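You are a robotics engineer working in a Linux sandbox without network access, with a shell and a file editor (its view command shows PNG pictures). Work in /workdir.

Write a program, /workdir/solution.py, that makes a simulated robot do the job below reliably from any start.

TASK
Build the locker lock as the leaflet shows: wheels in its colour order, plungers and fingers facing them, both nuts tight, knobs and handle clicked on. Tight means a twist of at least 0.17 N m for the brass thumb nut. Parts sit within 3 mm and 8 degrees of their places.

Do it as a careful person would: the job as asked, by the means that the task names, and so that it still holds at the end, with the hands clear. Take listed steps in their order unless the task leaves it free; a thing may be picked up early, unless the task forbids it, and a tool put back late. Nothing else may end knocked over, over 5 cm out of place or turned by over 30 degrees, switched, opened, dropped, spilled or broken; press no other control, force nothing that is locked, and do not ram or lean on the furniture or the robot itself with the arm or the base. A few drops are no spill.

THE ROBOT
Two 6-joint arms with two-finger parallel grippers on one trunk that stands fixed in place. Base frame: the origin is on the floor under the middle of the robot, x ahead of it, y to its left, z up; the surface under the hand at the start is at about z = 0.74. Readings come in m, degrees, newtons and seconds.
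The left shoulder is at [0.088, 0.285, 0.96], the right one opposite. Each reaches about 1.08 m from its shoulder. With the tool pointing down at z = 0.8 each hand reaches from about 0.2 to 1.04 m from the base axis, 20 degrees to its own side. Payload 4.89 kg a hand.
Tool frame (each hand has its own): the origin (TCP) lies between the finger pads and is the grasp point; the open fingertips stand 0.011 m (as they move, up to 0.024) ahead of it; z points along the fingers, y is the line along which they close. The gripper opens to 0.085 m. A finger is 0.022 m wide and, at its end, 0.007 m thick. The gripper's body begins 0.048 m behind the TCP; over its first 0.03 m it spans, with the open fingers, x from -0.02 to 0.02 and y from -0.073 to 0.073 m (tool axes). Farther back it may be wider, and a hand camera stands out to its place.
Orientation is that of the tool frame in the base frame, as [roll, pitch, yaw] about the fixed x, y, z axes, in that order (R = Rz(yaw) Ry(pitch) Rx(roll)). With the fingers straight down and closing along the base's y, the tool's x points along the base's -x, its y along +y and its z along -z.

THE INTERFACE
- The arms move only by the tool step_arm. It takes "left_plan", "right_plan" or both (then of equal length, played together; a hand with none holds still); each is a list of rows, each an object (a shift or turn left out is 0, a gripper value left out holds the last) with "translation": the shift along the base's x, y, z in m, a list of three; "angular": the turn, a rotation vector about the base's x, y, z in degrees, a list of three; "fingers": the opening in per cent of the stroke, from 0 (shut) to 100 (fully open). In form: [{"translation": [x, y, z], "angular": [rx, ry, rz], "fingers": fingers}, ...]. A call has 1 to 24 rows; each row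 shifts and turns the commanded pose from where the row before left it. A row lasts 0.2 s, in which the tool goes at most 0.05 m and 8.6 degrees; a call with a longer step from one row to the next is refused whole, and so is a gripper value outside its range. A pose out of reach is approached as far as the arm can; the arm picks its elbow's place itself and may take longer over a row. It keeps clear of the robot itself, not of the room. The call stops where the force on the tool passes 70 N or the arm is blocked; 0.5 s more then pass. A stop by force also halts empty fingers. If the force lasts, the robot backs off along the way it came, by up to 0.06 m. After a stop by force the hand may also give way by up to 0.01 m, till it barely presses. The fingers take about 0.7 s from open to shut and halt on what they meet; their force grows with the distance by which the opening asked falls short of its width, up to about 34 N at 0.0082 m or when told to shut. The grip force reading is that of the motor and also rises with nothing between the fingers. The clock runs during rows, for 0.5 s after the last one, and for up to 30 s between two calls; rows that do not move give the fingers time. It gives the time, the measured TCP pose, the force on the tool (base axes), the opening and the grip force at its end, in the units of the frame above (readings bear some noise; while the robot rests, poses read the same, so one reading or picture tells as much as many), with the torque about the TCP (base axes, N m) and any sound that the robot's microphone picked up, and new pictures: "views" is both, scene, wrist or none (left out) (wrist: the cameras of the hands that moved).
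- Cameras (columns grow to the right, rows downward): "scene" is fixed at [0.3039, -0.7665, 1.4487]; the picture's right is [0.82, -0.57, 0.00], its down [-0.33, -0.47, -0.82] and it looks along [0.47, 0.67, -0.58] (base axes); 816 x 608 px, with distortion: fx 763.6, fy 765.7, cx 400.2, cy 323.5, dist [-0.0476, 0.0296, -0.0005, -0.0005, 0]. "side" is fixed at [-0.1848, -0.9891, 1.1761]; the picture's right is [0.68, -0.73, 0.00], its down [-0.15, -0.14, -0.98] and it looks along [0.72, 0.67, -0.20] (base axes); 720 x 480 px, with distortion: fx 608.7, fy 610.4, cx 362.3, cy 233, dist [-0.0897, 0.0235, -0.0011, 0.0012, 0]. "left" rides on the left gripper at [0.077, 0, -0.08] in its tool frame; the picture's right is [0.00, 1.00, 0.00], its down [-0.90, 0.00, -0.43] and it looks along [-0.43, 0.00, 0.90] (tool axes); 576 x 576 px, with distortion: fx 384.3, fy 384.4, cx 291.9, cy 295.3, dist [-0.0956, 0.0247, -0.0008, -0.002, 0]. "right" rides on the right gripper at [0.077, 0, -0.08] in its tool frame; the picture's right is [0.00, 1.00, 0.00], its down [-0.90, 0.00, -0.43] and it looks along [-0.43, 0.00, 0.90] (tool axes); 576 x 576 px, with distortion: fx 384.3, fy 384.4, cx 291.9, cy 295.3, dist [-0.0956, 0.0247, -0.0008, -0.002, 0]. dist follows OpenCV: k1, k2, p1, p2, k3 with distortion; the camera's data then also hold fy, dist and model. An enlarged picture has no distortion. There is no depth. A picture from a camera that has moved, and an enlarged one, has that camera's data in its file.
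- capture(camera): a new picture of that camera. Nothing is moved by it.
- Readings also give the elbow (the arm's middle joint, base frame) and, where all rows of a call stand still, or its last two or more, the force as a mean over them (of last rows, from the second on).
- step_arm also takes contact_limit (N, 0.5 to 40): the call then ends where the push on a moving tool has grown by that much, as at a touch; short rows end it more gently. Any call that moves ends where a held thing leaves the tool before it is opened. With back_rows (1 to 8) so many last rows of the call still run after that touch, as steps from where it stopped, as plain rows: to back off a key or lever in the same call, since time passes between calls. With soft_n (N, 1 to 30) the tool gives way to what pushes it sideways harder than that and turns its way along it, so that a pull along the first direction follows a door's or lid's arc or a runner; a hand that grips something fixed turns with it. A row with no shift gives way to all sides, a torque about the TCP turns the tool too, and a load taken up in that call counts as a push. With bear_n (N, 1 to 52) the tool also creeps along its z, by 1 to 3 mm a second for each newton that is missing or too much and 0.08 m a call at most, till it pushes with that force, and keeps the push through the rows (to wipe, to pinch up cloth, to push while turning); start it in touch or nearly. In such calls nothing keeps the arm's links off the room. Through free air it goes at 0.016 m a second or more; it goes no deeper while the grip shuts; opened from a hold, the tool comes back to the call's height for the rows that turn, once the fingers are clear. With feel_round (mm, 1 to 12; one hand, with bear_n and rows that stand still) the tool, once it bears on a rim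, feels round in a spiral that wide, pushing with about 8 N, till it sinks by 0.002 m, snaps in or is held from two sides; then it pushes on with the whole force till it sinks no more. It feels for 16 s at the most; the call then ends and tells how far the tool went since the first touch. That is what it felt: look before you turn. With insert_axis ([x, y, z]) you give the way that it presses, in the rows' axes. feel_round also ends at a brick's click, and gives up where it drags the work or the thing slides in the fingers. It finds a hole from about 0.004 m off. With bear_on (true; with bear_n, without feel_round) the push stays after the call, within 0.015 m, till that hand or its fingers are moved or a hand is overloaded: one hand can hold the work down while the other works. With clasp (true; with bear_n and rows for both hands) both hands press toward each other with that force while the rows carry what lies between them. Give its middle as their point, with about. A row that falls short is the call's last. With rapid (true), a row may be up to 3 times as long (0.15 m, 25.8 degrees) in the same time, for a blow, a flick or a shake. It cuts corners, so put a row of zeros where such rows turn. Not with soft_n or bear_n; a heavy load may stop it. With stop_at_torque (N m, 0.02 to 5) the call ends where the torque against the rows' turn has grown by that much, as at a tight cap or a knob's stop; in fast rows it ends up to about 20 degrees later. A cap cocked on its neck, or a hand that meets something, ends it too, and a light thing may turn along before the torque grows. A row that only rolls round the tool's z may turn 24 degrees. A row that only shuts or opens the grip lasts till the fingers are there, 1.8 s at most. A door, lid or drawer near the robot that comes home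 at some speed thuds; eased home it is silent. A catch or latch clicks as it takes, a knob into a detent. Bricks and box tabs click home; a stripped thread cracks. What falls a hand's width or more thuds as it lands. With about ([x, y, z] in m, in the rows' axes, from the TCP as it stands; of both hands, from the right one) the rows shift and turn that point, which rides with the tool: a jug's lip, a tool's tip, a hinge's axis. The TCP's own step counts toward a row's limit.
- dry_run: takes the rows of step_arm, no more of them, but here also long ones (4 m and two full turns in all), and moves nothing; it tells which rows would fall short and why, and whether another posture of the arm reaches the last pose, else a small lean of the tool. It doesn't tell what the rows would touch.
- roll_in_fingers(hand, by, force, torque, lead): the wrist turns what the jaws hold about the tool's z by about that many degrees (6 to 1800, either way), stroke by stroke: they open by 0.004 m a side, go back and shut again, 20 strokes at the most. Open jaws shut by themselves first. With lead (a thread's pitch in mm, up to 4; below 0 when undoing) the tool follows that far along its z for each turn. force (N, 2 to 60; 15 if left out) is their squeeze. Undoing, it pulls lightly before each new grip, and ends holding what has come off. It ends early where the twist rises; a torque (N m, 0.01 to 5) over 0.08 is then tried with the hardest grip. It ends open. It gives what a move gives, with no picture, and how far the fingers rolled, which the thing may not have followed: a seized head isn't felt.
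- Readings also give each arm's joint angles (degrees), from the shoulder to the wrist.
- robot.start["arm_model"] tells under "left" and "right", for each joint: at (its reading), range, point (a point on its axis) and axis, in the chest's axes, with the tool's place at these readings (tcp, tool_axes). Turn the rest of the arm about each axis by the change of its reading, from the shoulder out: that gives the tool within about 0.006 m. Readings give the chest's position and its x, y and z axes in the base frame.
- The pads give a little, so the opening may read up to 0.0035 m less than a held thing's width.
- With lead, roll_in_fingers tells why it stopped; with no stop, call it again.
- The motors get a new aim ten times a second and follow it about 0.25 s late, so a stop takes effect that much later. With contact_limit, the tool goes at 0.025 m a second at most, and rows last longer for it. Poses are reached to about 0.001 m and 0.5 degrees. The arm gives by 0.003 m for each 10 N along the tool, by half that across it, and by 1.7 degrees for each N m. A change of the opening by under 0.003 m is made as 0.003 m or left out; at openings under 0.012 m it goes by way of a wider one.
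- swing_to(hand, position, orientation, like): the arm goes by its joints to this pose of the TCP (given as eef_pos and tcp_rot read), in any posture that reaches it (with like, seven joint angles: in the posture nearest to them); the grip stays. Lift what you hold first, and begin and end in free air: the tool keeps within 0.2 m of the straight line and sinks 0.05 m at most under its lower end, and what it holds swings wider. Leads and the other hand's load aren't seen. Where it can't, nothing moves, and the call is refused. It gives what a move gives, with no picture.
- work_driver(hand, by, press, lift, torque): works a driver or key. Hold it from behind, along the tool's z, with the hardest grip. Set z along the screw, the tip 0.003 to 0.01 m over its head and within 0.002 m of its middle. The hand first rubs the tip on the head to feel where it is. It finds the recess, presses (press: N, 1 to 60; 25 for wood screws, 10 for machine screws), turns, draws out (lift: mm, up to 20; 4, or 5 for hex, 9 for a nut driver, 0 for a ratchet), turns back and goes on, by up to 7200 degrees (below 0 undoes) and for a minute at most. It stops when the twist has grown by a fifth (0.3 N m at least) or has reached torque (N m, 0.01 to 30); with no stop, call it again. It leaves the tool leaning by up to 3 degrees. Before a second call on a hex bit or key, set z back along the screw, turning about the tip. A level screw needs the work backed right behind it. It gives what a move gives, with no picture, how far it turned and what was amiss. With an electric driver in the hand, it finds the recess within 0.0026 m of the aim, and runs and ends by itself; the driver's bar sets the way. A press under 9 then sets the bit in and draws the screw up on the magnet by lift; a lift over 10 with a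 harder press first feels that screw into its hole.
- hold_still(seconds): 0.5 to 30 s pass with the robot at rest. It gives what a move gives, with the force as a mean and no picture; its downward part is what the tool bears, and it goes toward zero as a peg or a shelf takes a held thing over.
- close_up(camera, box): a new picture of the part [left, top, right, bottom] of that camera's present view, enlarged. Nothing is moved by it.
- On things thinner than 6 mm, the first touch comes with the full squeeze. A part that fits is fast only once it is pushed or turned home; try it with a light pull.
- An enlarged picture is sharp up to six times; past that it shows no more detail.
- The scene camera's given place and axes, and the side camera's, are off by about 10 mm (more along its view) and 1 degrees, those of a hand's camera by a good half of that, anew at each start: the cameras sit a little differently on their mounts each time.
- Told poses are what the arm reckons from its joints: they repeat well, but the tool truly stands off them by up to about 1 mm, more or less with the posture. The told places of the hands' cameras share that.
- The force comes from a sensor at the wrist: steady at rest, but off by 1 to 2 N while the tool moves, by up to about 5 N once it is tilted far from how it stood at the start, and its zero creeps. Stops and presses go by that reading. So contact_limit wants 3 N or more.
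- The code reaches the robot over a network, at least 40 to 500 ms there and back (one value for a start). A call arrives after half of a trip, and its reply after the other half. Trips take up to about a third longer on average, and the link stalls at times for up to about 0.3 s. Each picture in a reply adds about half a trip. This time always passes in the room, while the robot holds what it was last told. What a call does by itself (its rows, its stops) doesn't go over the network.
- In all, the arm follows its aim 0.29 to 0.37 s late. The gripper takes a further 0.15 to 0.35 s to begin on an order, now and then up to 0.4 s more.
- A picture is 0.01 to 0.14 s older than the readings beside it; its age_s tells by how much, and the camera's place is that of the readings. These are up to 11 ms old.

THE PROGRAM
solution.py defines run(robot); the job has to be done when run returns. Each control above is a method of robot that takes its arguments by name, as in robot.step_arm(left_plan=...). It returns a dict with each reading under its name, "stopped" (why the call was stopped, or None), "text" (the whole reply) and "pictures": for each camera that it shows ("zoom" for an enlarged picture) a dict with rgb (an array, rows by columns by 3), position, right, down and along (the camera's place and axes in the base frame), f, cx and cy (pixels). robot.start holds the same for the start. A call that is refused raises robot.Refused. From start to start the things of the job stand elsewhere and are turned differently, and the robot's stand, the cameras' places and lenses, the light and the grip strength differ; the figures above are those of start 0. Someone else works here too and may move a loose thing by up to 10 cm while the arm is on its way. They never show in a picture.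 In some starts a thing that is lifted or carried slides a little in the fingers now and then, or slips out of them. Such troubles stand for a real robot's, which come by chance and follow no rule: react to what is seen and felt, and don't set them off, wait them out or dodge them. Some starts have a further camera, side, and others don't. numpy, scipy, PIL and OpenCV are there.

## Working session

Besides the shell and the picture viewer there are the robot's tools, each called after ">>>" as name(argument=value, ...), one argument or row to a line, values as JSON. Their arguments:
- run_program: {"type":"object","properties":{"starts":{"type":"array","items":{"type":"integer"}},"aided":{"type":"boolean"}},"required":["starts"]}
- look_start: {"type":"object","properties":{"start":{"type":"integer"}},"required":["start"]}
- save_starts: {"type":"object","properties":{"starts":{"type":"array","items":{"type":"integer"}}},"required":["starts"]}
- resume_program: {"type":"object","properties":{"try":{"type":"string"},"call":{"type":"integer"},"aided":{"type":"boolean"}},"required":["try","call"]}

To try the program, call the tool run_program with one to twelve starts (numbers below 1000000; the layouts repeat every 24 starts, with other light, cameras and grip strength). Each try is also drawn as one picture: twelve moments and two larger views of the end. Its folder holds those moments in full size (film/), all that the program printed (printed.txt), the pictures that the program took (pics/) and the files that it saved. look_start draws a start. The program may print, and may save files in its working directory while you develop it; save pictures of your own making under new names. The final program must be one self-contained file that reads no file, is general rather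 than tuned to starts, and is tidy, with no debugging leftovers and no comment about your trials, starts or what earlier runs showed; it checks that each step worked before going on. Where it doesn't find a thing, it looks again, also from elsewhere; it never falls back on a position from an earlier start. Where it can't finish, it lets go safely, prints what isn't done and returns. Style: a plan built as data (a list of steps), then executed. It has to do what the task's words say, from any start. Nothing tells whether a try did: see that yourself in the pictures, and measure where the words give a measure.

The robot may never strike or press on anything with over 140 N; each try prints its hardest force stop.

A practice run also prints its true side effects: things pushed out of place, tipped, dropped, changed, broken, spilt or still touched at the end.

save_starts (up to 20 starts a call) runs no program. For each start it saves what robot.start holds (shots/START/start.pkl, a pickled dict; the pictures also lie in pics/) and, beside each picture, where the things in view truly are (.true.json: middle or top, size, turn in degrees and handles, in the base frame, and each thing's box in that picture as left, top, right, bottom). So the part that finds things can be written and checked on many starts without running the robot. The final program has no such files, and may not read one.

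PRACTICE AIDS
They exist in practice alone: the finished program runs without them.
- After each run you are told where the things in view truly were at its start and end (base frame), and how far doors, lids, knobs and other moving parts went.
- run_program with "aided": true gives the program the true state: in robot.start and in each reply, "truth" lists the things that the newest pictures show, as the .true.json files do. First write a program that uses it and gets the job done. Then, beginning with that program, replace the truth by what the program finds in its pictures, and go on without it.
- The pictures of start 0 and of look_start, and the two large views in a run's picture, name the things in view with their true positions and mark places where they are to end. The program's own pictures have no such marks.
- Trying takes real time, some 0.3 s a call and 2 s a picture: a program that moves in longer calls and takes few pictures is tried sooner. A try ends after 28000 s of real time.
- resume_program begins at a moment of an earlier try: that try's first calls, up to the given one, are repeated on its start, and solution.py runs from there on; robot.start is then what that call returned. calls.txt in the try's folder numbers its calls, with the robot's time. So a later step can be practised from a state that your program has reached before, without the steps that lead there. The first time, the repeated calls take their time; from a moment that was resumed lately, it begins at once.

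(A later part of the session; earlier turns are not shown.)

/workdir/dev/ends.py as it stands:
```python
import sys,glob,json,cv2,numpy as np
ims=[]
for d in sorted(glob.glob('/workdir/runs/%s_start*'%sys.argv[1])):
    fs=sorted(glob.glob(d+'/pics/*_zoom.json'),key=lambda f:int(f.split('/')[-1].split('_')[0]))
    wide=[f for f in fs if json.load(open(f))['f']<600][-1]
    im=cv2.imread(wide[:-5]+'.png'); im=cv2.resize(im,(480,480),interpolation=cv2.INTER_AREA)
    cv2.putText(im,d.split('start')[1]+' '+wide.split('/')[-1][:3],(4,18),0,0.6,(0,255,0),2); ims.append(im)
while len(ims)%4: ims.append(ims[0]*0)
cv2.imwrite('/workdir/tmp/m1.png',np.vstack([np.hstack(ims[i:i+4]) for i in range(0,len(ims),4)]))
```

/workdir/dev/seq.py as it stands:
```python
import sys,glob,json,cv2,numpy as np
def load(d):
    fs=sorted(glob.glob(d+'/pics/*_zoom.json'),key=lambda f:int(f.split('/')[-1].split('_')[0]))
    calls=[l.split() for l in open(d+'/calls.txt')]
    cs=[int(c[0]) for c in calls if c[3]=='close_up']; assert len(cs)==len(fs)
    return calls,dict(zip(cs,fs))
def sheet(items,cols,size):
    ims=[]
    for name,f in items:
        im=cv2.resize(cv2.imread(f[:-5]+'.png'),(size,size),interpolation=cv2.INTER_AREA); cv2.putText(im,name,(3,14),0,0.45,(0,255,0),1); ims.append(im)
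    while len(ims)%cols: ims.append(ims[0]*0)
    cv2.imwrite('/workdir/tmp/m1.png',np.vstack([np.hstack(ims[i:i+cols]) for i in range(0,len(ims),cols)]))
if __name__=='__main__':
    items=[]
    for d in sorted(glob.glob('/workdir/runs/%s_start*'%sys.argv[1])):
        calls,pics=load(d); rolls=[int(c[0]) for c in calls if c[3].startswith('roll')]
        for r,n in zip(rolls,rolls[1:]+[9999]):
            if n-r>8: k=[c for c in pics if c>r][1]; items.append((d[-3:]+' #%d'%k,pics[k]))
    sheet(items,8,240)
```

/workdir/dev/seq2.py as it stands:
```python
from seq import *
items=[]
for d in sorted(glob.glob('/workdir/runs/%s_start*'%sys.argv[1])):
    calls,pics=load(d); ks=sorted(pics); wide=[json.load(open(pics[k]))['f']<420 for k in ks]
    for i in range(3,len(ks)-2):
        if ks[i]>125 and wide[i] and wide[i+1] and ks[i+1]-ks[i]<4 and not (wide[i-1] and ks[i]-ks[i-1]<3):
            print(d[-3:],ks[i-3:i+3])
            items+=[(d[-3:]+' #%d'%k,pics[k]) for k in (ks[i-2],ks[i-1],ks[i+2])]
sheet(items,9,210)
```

View /workdir/tmp/m1.png

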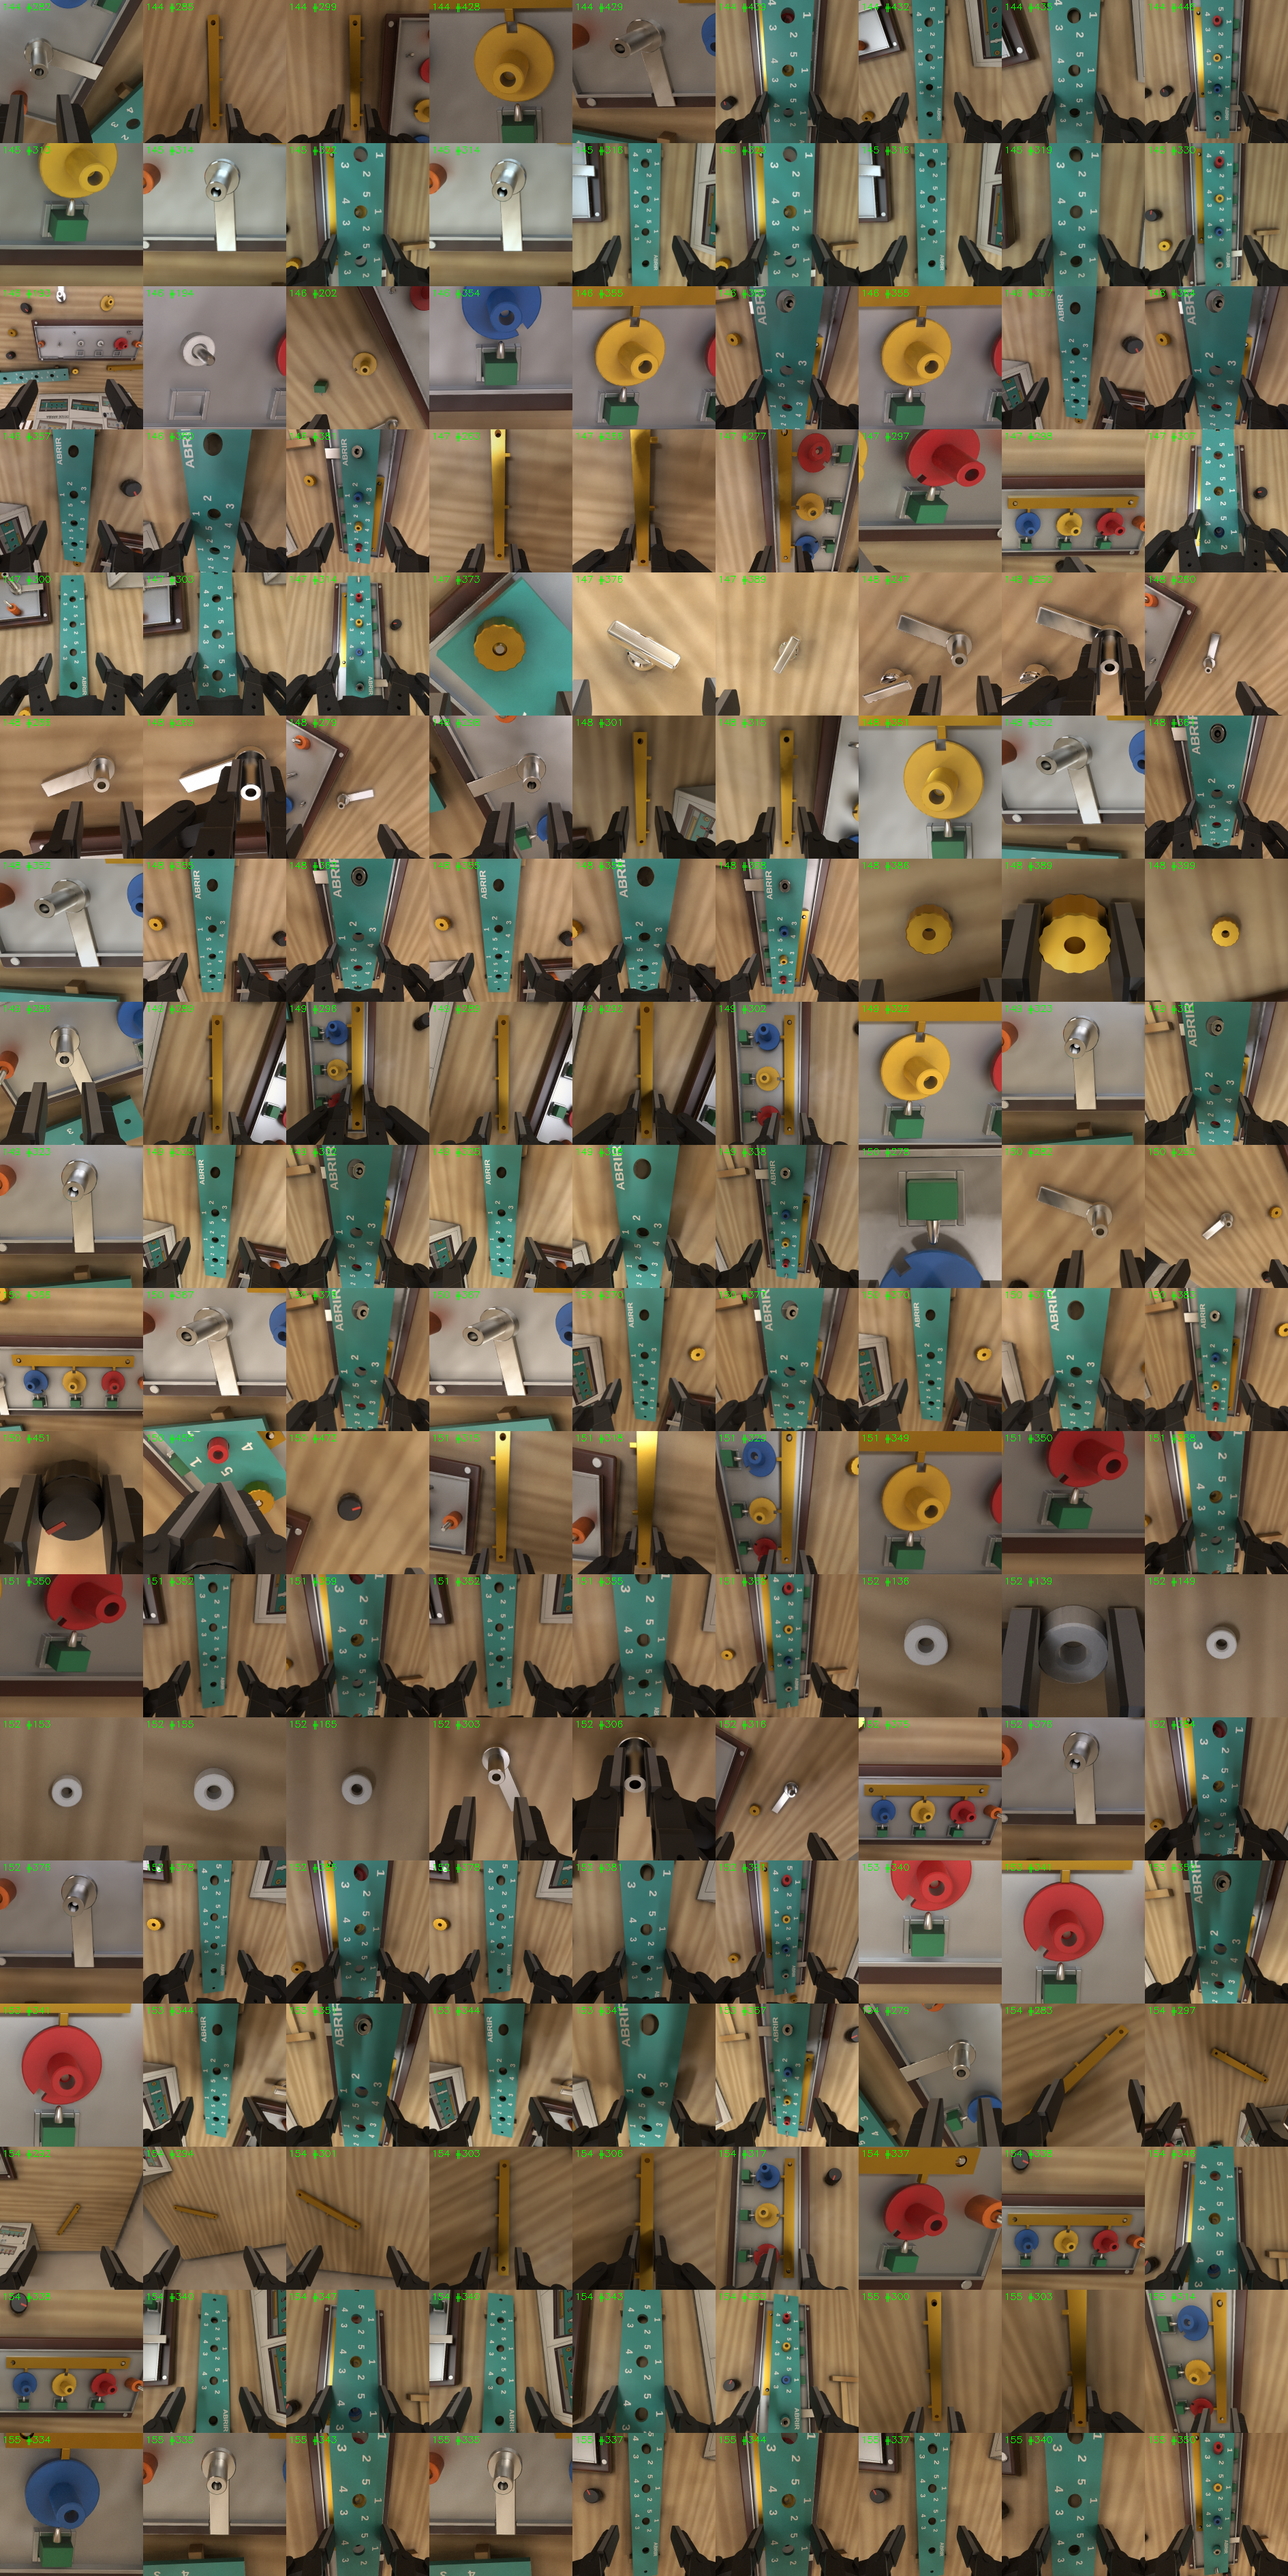

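>>> run_program(
  starts=[156,157,158,159,160,161,162,163,164,165,166,167],
)

```text
start 156: the program ran to its end; ended at 1393 s after 534 calls; force stops 0; side effects: none; picture: runs/030_start156/film.png
truly, at the start (base frame, m): white collar middle [0.701, 0.033, 0.744], turned 120.0 degrees; red code wheel middle [0.746, 0.346, 0.755], turned 39.0 degrees; green click spring middle [0.984, 0.397, 0.749], turned 115.0 degrees; white collar middle [0.954, 0.196, 0.744], turned -25.0 degrees; yellow code wheel middle [0.682, 0.246, 0.755], turned -52.0 degrees; green click spring middle [0.674, 0.389, 0.749], turned -19.0 degrees; white collar middle [1.041, 0.259, 0.744], turned 130.0 degrees; blue code wheel middle [0.654, 0.445, 0.755], turned 129.0 degrees; green click spring middle [0.779, 0.449, 0.749], turned 130.0 degrees; brass fence bar middle [0.883, 0.379, 0.747], turned -105.0 degrees; steel latch cam middle [0.646, 0.124, 0.76], turned 95.0 degrees; orange spacer middle [0.667, 0.077, 0.75], turned 144.0 degrees; orange spacer middle [0.721, -0.27, 0.75], turned -17.0 degrees; teal lock cover middle [0.988, -0.055, 0.757], turned -88.0 degrees; black number knob middle [0.659, -0.314, 0.75], turned 93.0 degrees; black number knob middle [0.741, -0.092, 0.75], turned 37.0 degrees
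truly, at the end (base frame, m): white collar middle [0.85, 0.116, 0.766], turned 88.0 degrees; red code wheel middle [0.85, 0.178, 0.786], turned -89.0 degrees; green click spring middle [0.881, 0.053, 0.771], turned -90.0 degrees; white collar middle [0.85, 0.178, 0.766], turned -24.0 degrees; yellow code wheel middle [0.85, 0.116, 0.786], turned -90.0 degrees; green click spring middle [0.881, 0.177, 0.771], turned -90.0 degrees; white collar middle [0.85, 0.054, 0.766], turned -141.0 degrees; blue code wheel middle [0.85, 0.054, 0.786], turned -90.0 degrees; green click spring middle [0.881, 0.116, 0.771], turned -90.0 degrees; brass fence bar middle [0.819, 0.116, 0.769], turned -90.0 degrees; steel latch cam middle [0.875, -0.012, 0.782], turned -90.0 degrees; orange spacer middle [0.85, 0.227, 0.772], turned 157.0 degrees; orange spacer middle [0.85, -0.068, 0.772], turned -7.0 degrees; teal lock cover middle [0.85, 0.08, 0.785], turned -90.0 degrees; black number knob middle [0.85, 0.054, 0.8], turned -91.0 degrees; black number knob middle [0.85, 0.178, 0.8], turned -90.0 degrees

start 157: the program ran to its end; ended at 1359 s after 549 calls; force stops 0; side effects: none; picture: runs/030_start157/film.png
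truly, at the start (base frame, m): white collar middle [0.874, 0.221, 0.744], turned 167.0 degrees; red code wheel middle [0.94, 0.218, 0.755], turned 101.0 degrees; green click spring middle [0.974, 0.159, 0.749], turned -143.0 degrees; white collar middle [0.703, 0.098, 0.744], turned -178.0 degrees; yellow code wheel middle [0.735, 0.424, 0.755], turned 131.0 degrees; green click spring middle [0.926, 0.446, 0.749], turned -97.0 degrees; white collar middle [0.935, 0.353, 0.744], turned 17.0 degrees; blue code wheel middle [0.709, 0.155, 0.755], turned 58.0 degrees; green click spring middle [0.968, 0.46, 0.749], turned 101.0 degrees; brass fence bar middle [1.021, 0.37, 0.747], turned -99.0 degrees; steel latch cam middle [0.633, -0.02, 0.76], turned -95.0 degrees; orange spacer middle [0.742, -0.116, 0.75], turned 24.0 degrees; orange spacer middle [0.765, -0.281, 0.75], turned 118.0 degrees; teal lock cover middle [0.976, -0.197, 0.757], turned -89.0 degrees; black number knob middle [1.094, -0.273, 0.75], turned 81.0 degrees; black number knob middle [0.562, -0.219, 0.75], turned -22.0 degrees
truly, at the end (base frame, m): white collar middle [0.85, 0.077, 0.766], turned 151.0 degrees; red code wheel middle [0.85, 0.078, 0.786], turned -91.0 degrees; green click spring middle [0.88, 0.015, 0.771], turned -90.0 degrees; white collar middle [0.85, 0.016, 0.766], turned -172.0 degrees; yellow code wheel middle [0.85, 0.016, 0.786], turned -90.0 degrees; green click spring middle [0.881, -0.047, 0.771], turned -90.0 degrees; white collar middle [0.85, -0.047, 0.766], turned 6.0 degrees; blue code wheel middle [0.85, -0.046, 0.786], turned -90.0 degrees; green click spring middle [0.881, 0.077, 0.771], turned -90.0 degrees; brass fence bar middle [0.819, 0.015,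 0.769], turned -90.0 degrees; steel latch cam middle [0.874, -0.112, 0.782], turned -91.0 degrees; orange spacer middle [0.85, 0.127, 0.772], turned 39.0 degrees; orange spacer middle [0.85, -0.169, 0.772], turned 133.0 degrees; teal lock cover middle [0.85, -0.021, 0.785], turned -90.0 degrees; black number knob middle [0.85, -0.046, 0.8], turned -90.0 degrees; black number knob middle [0.85, 0.016, 0.8], turned -90.0 degrees

start 158: the program ran to its end; ended at 1578 s after 604 calls; force stops 0; side effects: none; picture: runs/030_start158/film.png
truly, at the start (base frame, m): white collar middle [0.591, 0.323, 0.744], turned -53.0 degrees; red code wheel middle [0.692, 0.16, 0.755], turned 180.0 degrees; green click spring middle [0.967, 0.125, 0.749], turned -99.0 degrees; white collar middle [0.642, -0.012, 0.744], turned 141.0 degrees; yellow code wheel middle [0.875, 0.453, 0.755], turned -87.0 degrees; green click spring middle [0.715, 0.112, 0.749], turned -157.0 degrees; white collar middle [0.751, 0.5, 0.744], turned -131.0 degrees; blue code wheel middle [0.766, 0.407, 0.755], turned 29.0 degrees; green click spring middle [1.011, 0.096, 0.749], turned -65.0 degrees; brass fence bar middle [0.948, 0.312, 0.747], turned 75.0 degrees; steel latch cam middle [0.619, -0.343, 0.76], turned 74.0 degrees; orange spacer middle [0.692, -0.455, 0.75], turned -97.0 degrees; orange spacer middle [0.754, -0.296, 0.75], turned -26.0 degrees; teal lock cover middle [0.986, -0.18, 0.757], turned -87.0 degrees; black number knob middle [0.732, -0.21, 0.75], turned -58.0 degrees; black number knob middle [0.7, -0.021, 0.75], turned -141.0 degrees
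truly, at the end (base frame, m): white collar middle [0.85, 0.066, 0.766], turned -69.0 degrees; red code wheel middle [0.85, 0.128, 0.786], turned -90.0 degrees; green click spring middle [0.88, 0.066, 0.771], turned -90.0 degrees; white collar middle [0.85, 0.128, 0.766], turned 140.0 degrees; yellow code wheel middle [0.85, 0.066, 0.786], turned -90.0 degrees; green click spring middle [0.88, 0.128, 0.771], turned -90.0 degrees; white collar middle [0.851, 0.004, 0.766], turned 141.0 degrees; blue code wheel middle [0.85, 0.004, 0.786], turned -90.0 degrees; green click spring middle [0.881, 0.004, 0.771], turned -90.0 degrees; brass fence bar middle [0.819, 0.066, 0.769], turned -90.0 degrees; steel latch cam middle [0.874, -0.062, 0.782], turned -90.0 degrees; orange spacer middle [0.85, -0.118, 0.772], turned -66.0 degrees; orange spacer middle [0.85, 0.178, 0.772], turned -142.0 degrees; teal lock cover middle [0.851, 0.03, 0.785], turned -90.0 degrees; black number knob middle [0.85, 0.066, 0.8], turned -90.0 degrees; black number knob middle [0.85, 0.128, 0.8], turned -89.0 degrees

start 159: the program ran to its end; ended at 1219 s after 504 calls; force stops 0; side effects: none; picture: runs/030_start159/film.png
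truly, at the start (base frame, m): white collar middle [0.988, 0.069, 0.744], turned -154.0 degrees; red code wheel middle [0.815, 0.488, 0.755], turned -105.0 degrees; green click spring middle [0.836, 0.411, 0.749], turned -41.0 degrees; white collar middle [0.808, 0.34, 0.744], turned -155.0 degrees; yellow code wheel middle [0.946, 0.311, 0.755], turned 70.0 degrees; green click spring middle [0.962, 0.227, 0.749], turned 39.0 degrees; white collar middle [0.948, 0.178, 0.744], turned -64.0 degrees; blue code wheel middle [0.66, 0.231, 0.755], turned -169.0 degrees; green click spring middle [0.827, 0.24, 0.749], turned -165.0 degrees; brass fence bar middle [1.004, 0.379, 0.747], turned -90.0 degrees; steel latch cam middle [0.754, -0.185, 0.76], turned -77.0 degrees; orange spacer middle [0.607, -0.098, 0.75], turned 0.0 degrees; orange spacer middle [0.662, -0.403, 0.75], turned 171.0 degrees; teal lock cover middle [0.981, -0.132, 0.757], turned -98.0 degrees; black number knob middle [0.89, -0.381, 0.75], turned -32.0 degrees; black number knob middle [0.828, -0.327, 0.75], turned 150.0 degrees
truly, at the end (base frame, m): white collar middle [0.85, 0.004, 0.766], turned -51.0 degrees; red code wheel middle [0.851, 0.128, 0.786], turned -90.0 degrees; green click spring middle [0.881, 0.065, 0.771], turned -90.0 degrees; white collar middle [0.85, 0.128, 0.766], turned -171.0 degrees; yellow code wheel middle [0.85, 0.066, 0.786], turned -91.0 degrees; green click spring middle [0.881, 0.003, 0.771], turned -90.0 degrees; white collar middle [0.85, 0.065, 0.766], turned -80.0 degrees; blue code wheel middle [0.85, 0.004, 0.786], turned -90.0 degrees; green click spring middle [0.881, 0.128, 0.771], turned -90.0 degrees; brass fence bar middle [0.819, 0.066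, 0.769], turned -90.0 degrees; steel latch cam middle [0.875, -0.062, 0.782], turned -90.0 degrees; orange spacer middle [0.85, 0.178, 0.772], turned 14.0 degrees; orange spacer middle [0.85, -0.118, 0.772], turned -158.0 degrees; teal lock cover middle [0.85, 0.03, 0.785], turned -90.0 degrees; black number knob middle [0.85, 0.004, 0.8], turned -90.0 degrees; black number knob middle [0.85, 0.066, 0.8], turned -91.0 degrees

start 160: the program ran to its end; ended at 1467 s after 552 calls; force stops 0; side effects: none; picture: runs/030_start160/film.png
truly, at the start (base frame, m): white collar middle [1.031, 0.136, 0.744], turned 128.0 degrees; red code wheel middle [0.662, 0.211, 0.755], turned -90.0 degrees; green click spring middle [0.628, 0.126, 0.749], turned -122.0 degrees; white collar middle [0.747, -0.021, 0.744], turned 20.0 degrees; yellow code wheel middle [0.947, 0.343, 0.755], turned 78.0 degrees; green click spring middle [0.924, 0.24, 0.749], turned 11.0 degrees; white collar middle [1.028, 0.185, 0.744], turned -57.0 degrees; blue code wheel middle [1.0, 0.06, 0.755], turned -174.0 degrees; green click spring middle [0.847, 0.325, 0.749], turned -19.0 degrees; brass fence bar middle [1.057, 0.425, 0.747], turned 13.0 degrees; steel latch cam middle [0.71, 0.119, 0.76], turned 32.0 degrees; orange spacer middle [0.887, -0.202, 0.75], turned -127.0 degrees; orange spacer middle [0.799, -0.303, 0.75], turned -139.0 degrees; teal lock cover middle [0.994, -0.168, 0.757], turned -89.0 degrees; black number knob middle [0.827, -0.19, 0.75], turned 74.0 degrees; black number knob middle [0.916, -0.298, 0.75], turned 149.0 degrees
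truly, at the end (base frame, m): white collar middle [0.85, 0.004, 0.766], turned -142.0 degrees; red code wheel middle [0.85, 0.128, 0.786], turned -91.0 degrees; green click spring middle [0.88, 0.066, 0.771], turned -91.0 degrees; white collar middle [0.85, 0.128, 0.766], turned 35.0 degrees; yellow code wheel middle [0.85, 0.066, 0.786], turned -90.0 degrees; green click spring middle [0.881, 0.128, 0.771], turned -90.0 degrees; white collar middle [0.85, 0.066, 0.766], turned 38.0 degrees; blue code wheel middle [0.85, 0.004, 0.786], turned -90.0 degrees; green click spring middle [0.881, 0.004, 0.771], turned -90.0 degrees; brass fence bar middle [0.82, 0.066, 0.769], turned -90.0 degrees; steel latch cam middle [0.875, -0.062, 0.782], turned -91.0 degrees; orange spacer middle [0.85, 0.178, 0.772], turned 172.0 degrees; orange spacer middle [0.85, -0.118, 0.772], turned -124.0 degrees; teal lock cover middle [0.85, 0.03, 0.785], turned -90.0 degrees; black number knob middle [0.85, 0.066, 0.8], turned -90.0 degrees; black number knob middle [0.85, 0.004, 0.8], turned -90.0 degrees

start 161: the program ran to its end; ended at 1319 s after 525 calls; force stops 0; side effects: none; picture: runs/030_start161/film.png
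truly, at the start (base frame, m): white collar middle [0.677, 0.177, 0.744], turned -120.0 degrees; red code wheel middle [0.881, 0.316, 0.755], turned -96.0 degrees; green click spring middle [0.681, 0.112, 0.749], turned 155.0 degrees; white collar middle [0.623, 0.371, 0.744], turned -60.0 degrees; yellow code wheel middle [1.029, 0.164, 0.755], turned 72.0 degrees; green click spring middle [1.01, 0.303, 0.749], turned -152.0 degrees; white collar middle [1.105, 0.43, 0.744], turned 169.0 degrees; blue code wheel middle [0.952, 0.186, 0.755], turned -102.0 degrees; green click spring middle [0.699, 0.302, 0.749], turned 81.0 degrees; brass fence bar middle [0.827, 0.555, 0.747], turned 96.0 degrees; steel latch cam middle [0.863, -0.273, 0.76], turned -52.0 degrees; orange spacer middle [0.917, -0.343, 0.75], turned 112.0 degrees; orange spacer middle [0.708, 0.015, 0.75], turned -96.0 degrees; teal lock cover middle [0.997, -0.136, 0.757], turned -90.0 degrees; black number knob middle [0.679, -0.099, 0.75], turned 72.0 degrees; black number knob middle [0.644, -0.247, 0.75], turned -55.0 degrees
truly, at the end (base frame, m): white collar middle [0.85, 0.178, 0.766], turned -120.0 degrees; red code wheel middle [0.85, 0.178, 0.786], turned -90.0 degrees; green click spring middle [0.881, 0.177, 0.771], turned -90.0 degrees; white collar middle [0.85, 0.115, 0.766], turned -90.0 degrees; yellow code wheel middle [0.85, 0.116, 0.786], turned -91.0 degrees; green click spring middle [0.881, 0.054, 0.771], turned -90.0 degrees; white collar middle [0.85, 0.054, 0.766], turned 17.0 degrees; blue code wheel middle [0.85, 0.054, 0.786], turned -90.0 degrees; green click spring middle [0.881, 0.116, 0.771], turned -90.0 degrees; brass fence bar middle [0.818, 0.116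, 0.769], turned -90.0 degrees; steel latch cam middle [0.874, -0.012, 0.782], turned -89.0 degrees; orange spacer middle [0.85, -0.068, 0.772], turned 128.0 degrees; orange spacer middle [0.85, 0.228, 0.772], turned -81.0 degrees; teal lock cover middle [0.85, 0.08, 0.785], turned -90.0 degrees; black number knob middle [0.85, 0.178, 0.8], turned -90.0 degrees; black number knob middle [0.85, 0.116, 0.8], turned -90.0 degrees

start 162: the program ran to its end; ended at 1294 s after 495 calls; force stops 0; side effects: none; picture: runs/030_start162/film.png
truly, at the start (base frame, m): white collar middle [0.861, 0.249, 0.744], turned 146.0 degrees; red code wheel middle [0.88, 0.332, 0.755], turned 144.0 degrees; green click spring middle [0.981, 0.097, 0.749], turned 24.0 degrees; white collar middle [0.823, 0.425, 0.744], turned 113.0 degrees; yellow code wheel middle [0.675, 0.061, 0.755], turned -123.0 degrees; green click spring middle [0.645, 0.43, 0.749], turned 160.0 degrees; white collar middle [0.987, 0.422, 0.744], turned -45.0 degrees; blue code wheel middle [0.823, 0.479, 0.755], turned 27.0 degrees; green click spring middle [0.859, 0.386, 0.749], turned -7.0 degrees; brass fence bar middle [1.093, 0.342, 0.747], turned -168.0 degrees; steel latch cam middle [0.673, -0.037, 0.76], turned 12.0 degrees; orange spacer middle [0.695, -0.434, 0.75], turned -57.0 degrees; orange spacer middle [0.87, -0.24, 0.75], turned 83.0 degrees; teal lock cover middle [0.968, -0.15, 0.757], turned -100.0 degrees; black number knob middle [1.075, -0.249, 0.75], turned -76.0 degrees; black number knob middle [0.836, -0.394, 0.75], turned -67.0 degrees
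truly, at the end (base frame, m): white collar middle [0.85, 0.128, 0.766], turned 132.0 degrees; red code wheel middle [0.85, 0.128, 0.786], turned -91.0 degrees; green click spring middle [0.881, 0.004, 0.771], turned -90.0 degrees; white collar middle [0.85, 0.066, 0.766], turned 84.0 degrees; yellow code wheel middle [0.85, 0.066, 0.786], turned -90.0 degrees; green click spring middle [0.881, 0.066, 0.771], turned -90.0 degrees; white collar middle [0.85, 0.004, 0.766], turned -79.0 degrees; blue code wheel middle [0.85, 0.004, 0.786], turned -90.0 degrees; green click spring middle [0.881, 0.127, 0.771], turned -90.0 degrees; brass fence bar middle [0.819, 0.066, 0.769], turned -90.0 degrees; steel latch cam middle [0.875, -0.062, 0.782], turned -90.0 degrees; orange spacer middle [0.85, -0.118, 0.772], turned -27.0 degrees; orange spacer middle [0.851, 0.178, 0.772], turned 7.0 degrees; teal lock cover middle [0.85, 0.031, 0.785], turned -90.0 degrees; black number knob middle [0.85, 0.004, 0.8], turned -90.0 degrees; black number knob middle [0.85, 0.066, 0.8], turned -90.0 degrees

start 163: the program ran to its end; ended at 1333 s after 465 calls; force stops 0; side effects: none; picture: runs/030_start163/film.png
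truly, at the start (base frame, m): white collar middle [0.75, 0.34, 0.744], turned -176.0 degrees; red code wheel middle [0.719, 0.535, 0.755], turned -59.0 degrees; green click spring middle [0.807, 0.33, 0.749], turned -139.0 degrees; white collar middle [1.012, 0.33, 0.744], turned -167.0 degrees; yellow code wheel middle [0.678, 0.247, 0.755], turned 149.0 degrees; green click spring middle [0.836, 0.449, 0.749], turned -147.0 degrees; white collar middle [0.736, 0.131, 0.744], turned 6.0 degrees; blue code wheel middle [0.803, 0.572, 0.755], turned -3.0 degrees; green click spring middle [0.675, 0.364, 0.749], turned -70.0 degrees; brass fence bar middle [0.949, 0.376, 0.747], turned 85.0 degrees; steel latch cam middle [0.653, 0.085, 0.76], turned 62.0 degrees; orange spacer middle [0.902, -0.381, 0.75], turned 93.0 degrees; orange spacer middle [0.817, -0.339, 0.75], turned -59.0 degrees; teal lock cover middle [0.992, -0.12, 0.757], turned -89.0 degrees; black number knob middle [0.919, -0.247, 0.75], turned 167.0 degrees; black number knob middle [0.736, -0.017, 0.75], turned 170.0 degrees
truly, at the end (base frame, m): white collar middle [0.85, 0.116, 0.766], turned 169.0 degrees; red code wheel middle [0.85, 0.178, 0.786], turned -90.0 degrees; green click spring middle [0.881, 0.178, 0.771], turned -90.0 degrees; white collar middle [0.85, 0.054, 0.766], turned 73.0 degrees; yellow code wheel middle [0.85, 0.116, 0.786], turned -89.0 degrees; green click spring middle [0.881, 0.054, 0.771], turned -90.0 degrees; white collar middle [0.85, 0.177, 0.766], turned 6.0 degrees; blue code wheel middle [0.85, 0.054, 0.786], turned -90.0 degrees; green click spring middle [0.88, 0.116, 0.771], turned -90.0 degrees; brass fence bar middle [0.818, 0.116, 0.769],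 turned -90.0 degrees; steel latch cam middle [0.874, -0.012, 0.782], turned -90.0 degrees; orange spacer middle [0.849, -0.068, 0.772], turned 108.0 degrees; orange spacer middle [0.85, 0.228, 0.772], turned 165.0 degrees; teal lock cover middle [0.85, 0.079, 0.785], turned -90.0 degrees; black number knob middle [0.85, 0.116, 0.8], turned -90.0 degrees; black number knob middle [0.85, 0.178, 0.8], turned -89.0 degrees

start 164: the program ran to its end; ended at 1263 s after 480 calls; force stops 0; side effects: none; picture: runs/030_start164/film.png
truly, at the start (base frame, m): white collar middle [0.965, 0.067, 0.744], turned -154.0 degrees; red code wheel middle [1.076, 0.374, 0.755], turned -124.0 degrees; green click spring middle [0.682, 0.094, 0.749], turned -4.0 degrees; white collar middle [0.771, 0.368, 0.744], turned 14.0 degrees; yellow code wheel middle [0.762, 0.235, 0.755], turned 156.0 degrees; green click spring middle [0.869, 0.429, 0.749], turned -145.0 degrees; white collar middle [0.851, 0.289, 0.744], turned 38.0 degrees; blue code wheel middle [0.754, -0.034, 0.755], turned -83.0 degrees; green click spring middle [0.923, 0.345, 0.749], turned 125.0 degrees; brass fence bar middle [1.021, 0.108, 0.747], turned -89.0 degrees; steel latch cam middle [0.841, -0.463, 0.76], turned -99.0 degrees; orange spacer middle [1.063, -0.236, 0.75], turned -80.0 degrees; orange spacer middle [0.663, -0.193, 0.75], turned -127.0 degrees; teal lock cover middle [0.974, -0.18, 0.757], turned -92.0 degrees; black number knob middle [0.637, -0.239, 0.75], turned -162.0 degrees; black number knob middle [0.827, -0.165, 0.75], turned -55.0 degrees
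truly, at the end (base frame, m): white collar middle [0.85, 0.004, 0.766], turned -68.0 degrees; red code wheel middle [0.85, 0.128, 0.786], turned -90.0 degrees; green click spring middle [0.881, 0.128, 0.771], turned -90.0 degrees; white collar middle [0.85, 0.065, 0.766], turned 0.0 degrees; yellow code wheel middle [0.85, 0.066, 0.786], turned -89.0 degrees; green click spring middle [0.881, 0.066, 0.771], turned -90.0 degrees; white collar middle [0.85, 0.127, 0.766], turned 22.0 degrees; blue code wheel middle [0.85, 0.004, 0.786], turned -89.0 degrees; green click spring middle [0.881, 0.003, 0.771], turned -90.0 degrees; brass fence bar middle [0.82, 0.066, 0.769], turned -90.0 degrees; steel latch cam middle [0.875, -0.062, 0.782], turned -90.0 degrees; orange spacer middle [0.85, -0.118, 0.772], turned 24.0 degrees; orange spacer middle [0.851, 0.178, 0.772], turned -113.0 degrees; teal lock cover middle [0.851, 0.03, 0.785], turned -90.0 degrees; black number knob middle [0.85, 0.066, 0.8], turned -90.0 degrees; black number knob middle [0.85, 0.004, 0.8], turned -90.0 degrees

start 165: the program ran to its end; ended at 1253 s after 463 calls; force stops 0; side effects: none; picture: runs/030_start165/film.png
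truly, at the start (base frame, m): white collar middle [0.645, 0.116, 0.744], turned -163.0 degrees; red code wheel middle [0.841, 0.349, 0.755], turned -172.0 degrees; green click spring middle [0.978, 0.136, 0.749], turned 140.0 degrees; white collar middle [0.959, -0.032, 0.744], turned 2.0 degrees; yellow code wheel middle [1.01, 0.31, 0.755], turned -163.0 degrees; green click spring middle [0.733, -0.055, 0.749], turned 91.0 degrees; white collar middle [0.801, 0.208, 0.744], turned 62.0 degrees; blue code wheel middle [0.736, 0.097, 0.755], turned 157.0 degrees; green click spring middle [0.705, 0.198, 0.749], turned 141.0 degrees; brass fence bar middle [0.634, 0.303, 0.747], turned -45.0 degrees; steel latch cam middle [0.922, -0.455, 0.76], turned -49.0 degrees; orange spacer middle [0.722, -0.457, 0.75], turned -64.0 degrees; orange spacer middle [0.856, -0.244, 0.75], turned 84.0 degrees; teal lock cover middle [0.973, -0.238, 0.757], turned -98.0 degrees; black number knob middle [0.592, -0.358, 0.75], turned 40.0 degrees; black number knob middle [0.727, -0.289, 0.75], turned 158.0 degrees
truly, at the end (base frame, m): white collar middle [0.85, 0.016, 0.766], turned -164.0 degrees; red code wheel middle [0.85, 0.078, 0.786], turned -91.0 degrees; green click spring middle [0.88, -0.046, 0.771], turned -90.0 degrees; white collar middle [0.85, -0.046, 0.766], turned -119.0 degrees; yellow code wheel middle [0.851, 0.016, 0.786], turned -90.0 degrees; green click spring middle [0.881, 0.016, 0.771], turned -90.0 degrees; white collar middle [0.85, 0.077, 0.766], turned 52.0 degrees; blue code wheel middle [0.85, -0.046, 0.786], turned -90.0 degrees; green click spring middle [0.88, 0.078, 0.771], turned -90.0 degrees; brass fence bar middle [0.82, 0.016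, 0.769], turned -90.0 degrees; steel latch cam middle [0.875, -0.112, 0.782], turned -90.0 degrees; orange spacer middle [0.85, -0.168, 0.772], turned -35.0 degrees; orange spacer middle [0.85, 0.128, 0.772], turned -22.0 degrees; teal lock cover middle [0.851, -0.02, 0.785], turned -90.0 degrees; black number knob middle [0.85, -0.046, 0.8], turned -90.0 degrees; black number knob middle [0.851, 0.016, 0.8], turned -90.0 degrees

start 166: the program ran to its end; ended at 1365 s after 480 calls; force stops 0; side effects: none; picture: runs/030_start166/film.png
truly, at the start (base frame, m): white collar middle [0.829, 0.333, 0.744], turned -75.0 degrees; red code wheel middle [0.753, 0.354, 0.755], turned 6.0 degrees; green click spring middle [0.644, 0.146, 0.749], turned -75.0 degrees; white collar middle [0.665, 0.052, 0.744], turned -152.0 degrees; yellow code wheel middle [0.953, 0.201, 0.755], turned -109.0 degrees; green click spring middle [0.698, 0.189, 0.749], turned 29.0 degrees; white collar middle [0.985, 0.134, 0.744], turned -53.0 degrees; blue code wheel middle [0.991, -0.065, 0.755], turned -115.0 degrees; green click spring middle [0.749, 0.076, 0.749], turned -33.0 degrees; brass fence bar middle [1.018, 0.356, 0.747], turned 95.0 degrees; steel latch cam middle [0.805, -0.301, 0.76], turned 110.0 degrees; orange spacer middle [0.709, -0.168, 0.75], turned 180.0 degrees; orange spacer middle [0.601, -0.345, 0.75], turned -172.0 degrees; teal lock cover middle [1.0, -0.289, 0.757], turned -95.0 degrees; black number knob middle [0.825, -0.36, 0.75], turned 153.0 degrees; black number knob middle [0.731, -0.096, 0.75], turned -75.0 degrees
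truly, at the end (base frame, m): white collar middle [0.85, 0.016, 0.766], turned -89.0 degrees; red code wheel middle [0.85, 0.078, 0.786], turned -89.0 degrees; green click spring middle [0.88, 0.078, 0.771], turned -90.0 degrees; white collar middle [0.85, 0.078, 0.766], turned -152.0 degrees; yellow code wheel middle [0.85, 0.016, 0.786], turned -91.0 degrees; green click spring middle [0.881, 0.015, 0.771], turned -88.0 degrees; white collar middle [0.85, -0.046, 0.766], turned 38.0 degrees; blue code wheel middle [0.85, -0.046, 0.786], turned -90.0 degrees; green click spring middle [0.881, -0.046, 0.771], turned -90.0 degrees; brass fence bar middle [0.819, 0.016, 0.769], turned -90.0 degrees; steel latch cam middle [0.874, -0.112, 0.782], turned -90.0 degrees; orange spacer middle [0.85, 0.128, 0.772], turned -173.0 degrees; orange spacer middle [0.85, -0.168, 0.772], turned -156.0 degrees; teal lock cover middle [0.85, -0.02, 0.785], turned -90.0 degrees; black number knob middle [0.85, -0.046, 0.8], turned -90.0 degrees; black number knob middle [0.85, 0.078, 0.8], turned -90.0 degrees

start 167: the program ran to its end; ended at 1353 s after 542 calls; force stops 0; side effects: none; picture: runs/030_start167/film.png
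truly, at the start (base frame, m): white collar middle [0.763, 0.157, 0.744], turned -142.0 degrees; red code wheel middle [1.013, 0.426, 0.755], turned 120.0 degrees; green click spring middle [0.658, 0.02, 0.749], turned -75.0 degrees; white collar middle [0.666, 0.183, 0.744], turned 113.0 degrees; yellow code wheel middle [0.831, 0.298, 0.755], turned -124.0 degrees; green click spring middle [1.017, 0.374, 0.749], turned 75.0 degrees; white collar middle [0.652, 0.327, 0.744], turned 77.0 degrees; blue code wheel middle [0.889, 0.38, 0.755], turned 44.0 degrees; green click spring middle [0.627, 0.127, 0.749], turned -142.0 degrees; brass fence bar middle [0.986, 0.16, 0.747], turned 114.0 degrees; steel latch cam middle [0.707, 0.024, 0.76], turned -7.0 degrees; orange spacer middle [0.773, -0.398, 0.75], turned 135.0 degrees; orange spacer middle [0.658, -0.158, 0.75], turned 138.0 degrees; teal lock cover middle [0.995, -0.194, 0.757], turned -87.0 degrees; black number knob middle [0.755, -0.287, 0.75], turned 107.0 degrees; black number knob middle [0.755, -0.154, 0.75], turned -149.0 degrees
truly, at the end (base frame, m): white collar middle [0.85, 0.128, 0.766], turned -151.0 degrees; red code wheel middle [0.85, 0.128, 0.786], turned -88.0 degrees; green click spring middle [0.881, 0.128, 0.771], turned -90.0 degrees; white collar middle [0.85, 0.066, 0.766], turned 112.0 degrees; yellow code wheel middle [0.85, 0.066, 0.786], turned -89.0 degrees; green click spring middle [0.88, 0.004, 0.771], turned -90.0 degrees; white collar middle [0.85, 0.004, 0.766], turned 52.0 degrees; blue code wheel middle [0.851, 0.004, 0.786], turned -90.0 degrees; green click spring middle [0.881, 0.066, 0.771], turned -90.0 degrees; brass fence bar middle [0.82, 0.066,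 0.769], turned -90.0 degrees; steel latch cam middle [0.875, -0.062, 0.782], turned -89.0 degrees; orange spacer middle [0.85, -0.119, 0.772], turned 166.0 degrees; orange spacer middle [0.85, 0.178, 0.772], turned 152.0 degrees; teal lock cover middle [0.85, 0.03, 0.785], turned -90.0 degrees; black number knob middle [0.851, 0.004, 0.8], turned -90.0 degrees; black number knob middle [0.85, 0.066, 0.8], turned -90.0 degrees
```

```bash
cd /workdir; md5sum solution.py runs/030_start156/solution.py runs/029_start144/solution.py; for s in $(seq 156 167); do d=runs/030_start$s; echo "$s printed $(wc -c < $d/printed.txt) rolls: $(awk '/roll_in/{printf "%s(%.0fs) ", $1, $2-t} {t=$2}' $d/calls.txt)"; done; cd dev; python3 ends.py 030; cp ../tmp/m1.png ../tmp/e1.png; python3 seq.py 030; cp ../tmp/m1.png ../tmp/e2.png; sed -i 's/ks\[i+1\]-ks\[i\]<4 and/ks[i+1]-ks[i]==2 and ks[i+2]-ks[i+1]<5 and/' seq2.py; python3 seq2.py 030; cp ../tmp/m1.png ../tmp/e3.png
```

```text
cabb3a97d793cefa700b9bd9b159d3aa  solution.py
cabb3a97d793cefa700b9bd9b159d3aa  runs/030_start156/solution.py
cabb3a97d793cefa700b9bd9b159d3aa  runs/029_start144/solution.py
156 printed 0 rolls: 364(65s) 366(64s) 370(37s) 388(66s) 390(63s) 394(37s) 
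157 printed 0 rolls: 418(64s) 420(63s) 422(34s) 440(64s) 442(62s) 444(34s) 
158 printed 0 rolls: 449(66s) 451(63s) 453(38s) 471(66s) 473(62s) 475(37s) 
159 printed 0 rolls: 364(64s) 366(60s) 368(35s) 401(63s) 403(61s) 405(35s) 
160 printed 0 rolls: 401(65s) 403(62s) 405(36s) 438(64s) 440(62s) 442(34s) 
161 printed 0 rolls: 383(64s) 385(62s) 387(34s) 405(64s) 407(63s) 411(34s) 
162 printed 0 rolls: 357(64s) 359(63s) 361(37s) 379(64s) 381(63s) 383(35s) 
163 printed 0 rolls: 344(64s) 346(64s) 348(45s) 366(65s) 368(64s) 370(35s) 
164 printed 0 rolls: 362(67s) 364(64s) 366(39s) 384(66s) 386(63s) 388(37s) 
165 printed 0 rolls: 341(64s) 343(61s) 345(35s) 363(64s) 365(62s) 367(35s) 
166 printed 0 rolls: 361(66s) 363(63s) 365(38s) 383(67s) 385(66s) 387(39s) 
167 printed 0 rolls: 417(63s) 419(61s) 421(36s) 439(65s) 441(62s) 443(37s) 
156 [244, 247, 250, 256, 258, 261]
156 [440, 443, 446, 453, 455, 458]
157 [201, 207, 210, 213, 215, 218]
158 [119, 122, 125, 130, 132, 135]
158 [298, 301, 305, 316, 318, 321]
158 [325, 327, 330, 335, 337, 340]
158 [361, 364, 367, 373, 375, 378]
158 [367, 373, 375, 378, 380, 382]
158 [541, 550, 552, 555, 557, 560]
161 [425, 433, 436, 440, 442, 445]
164 [241, 247, 251, 254, 256, 259]
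166 [268, 274, 276, 284, 286, 289]
166 [276, 284, 286, 289, 291, 293]
167 [147, 149, 152, 157, 159, 162]
167 [181, 184, 187, 193, 195, 198]
167 [279, 282, 285, 291, 293, 296]
```

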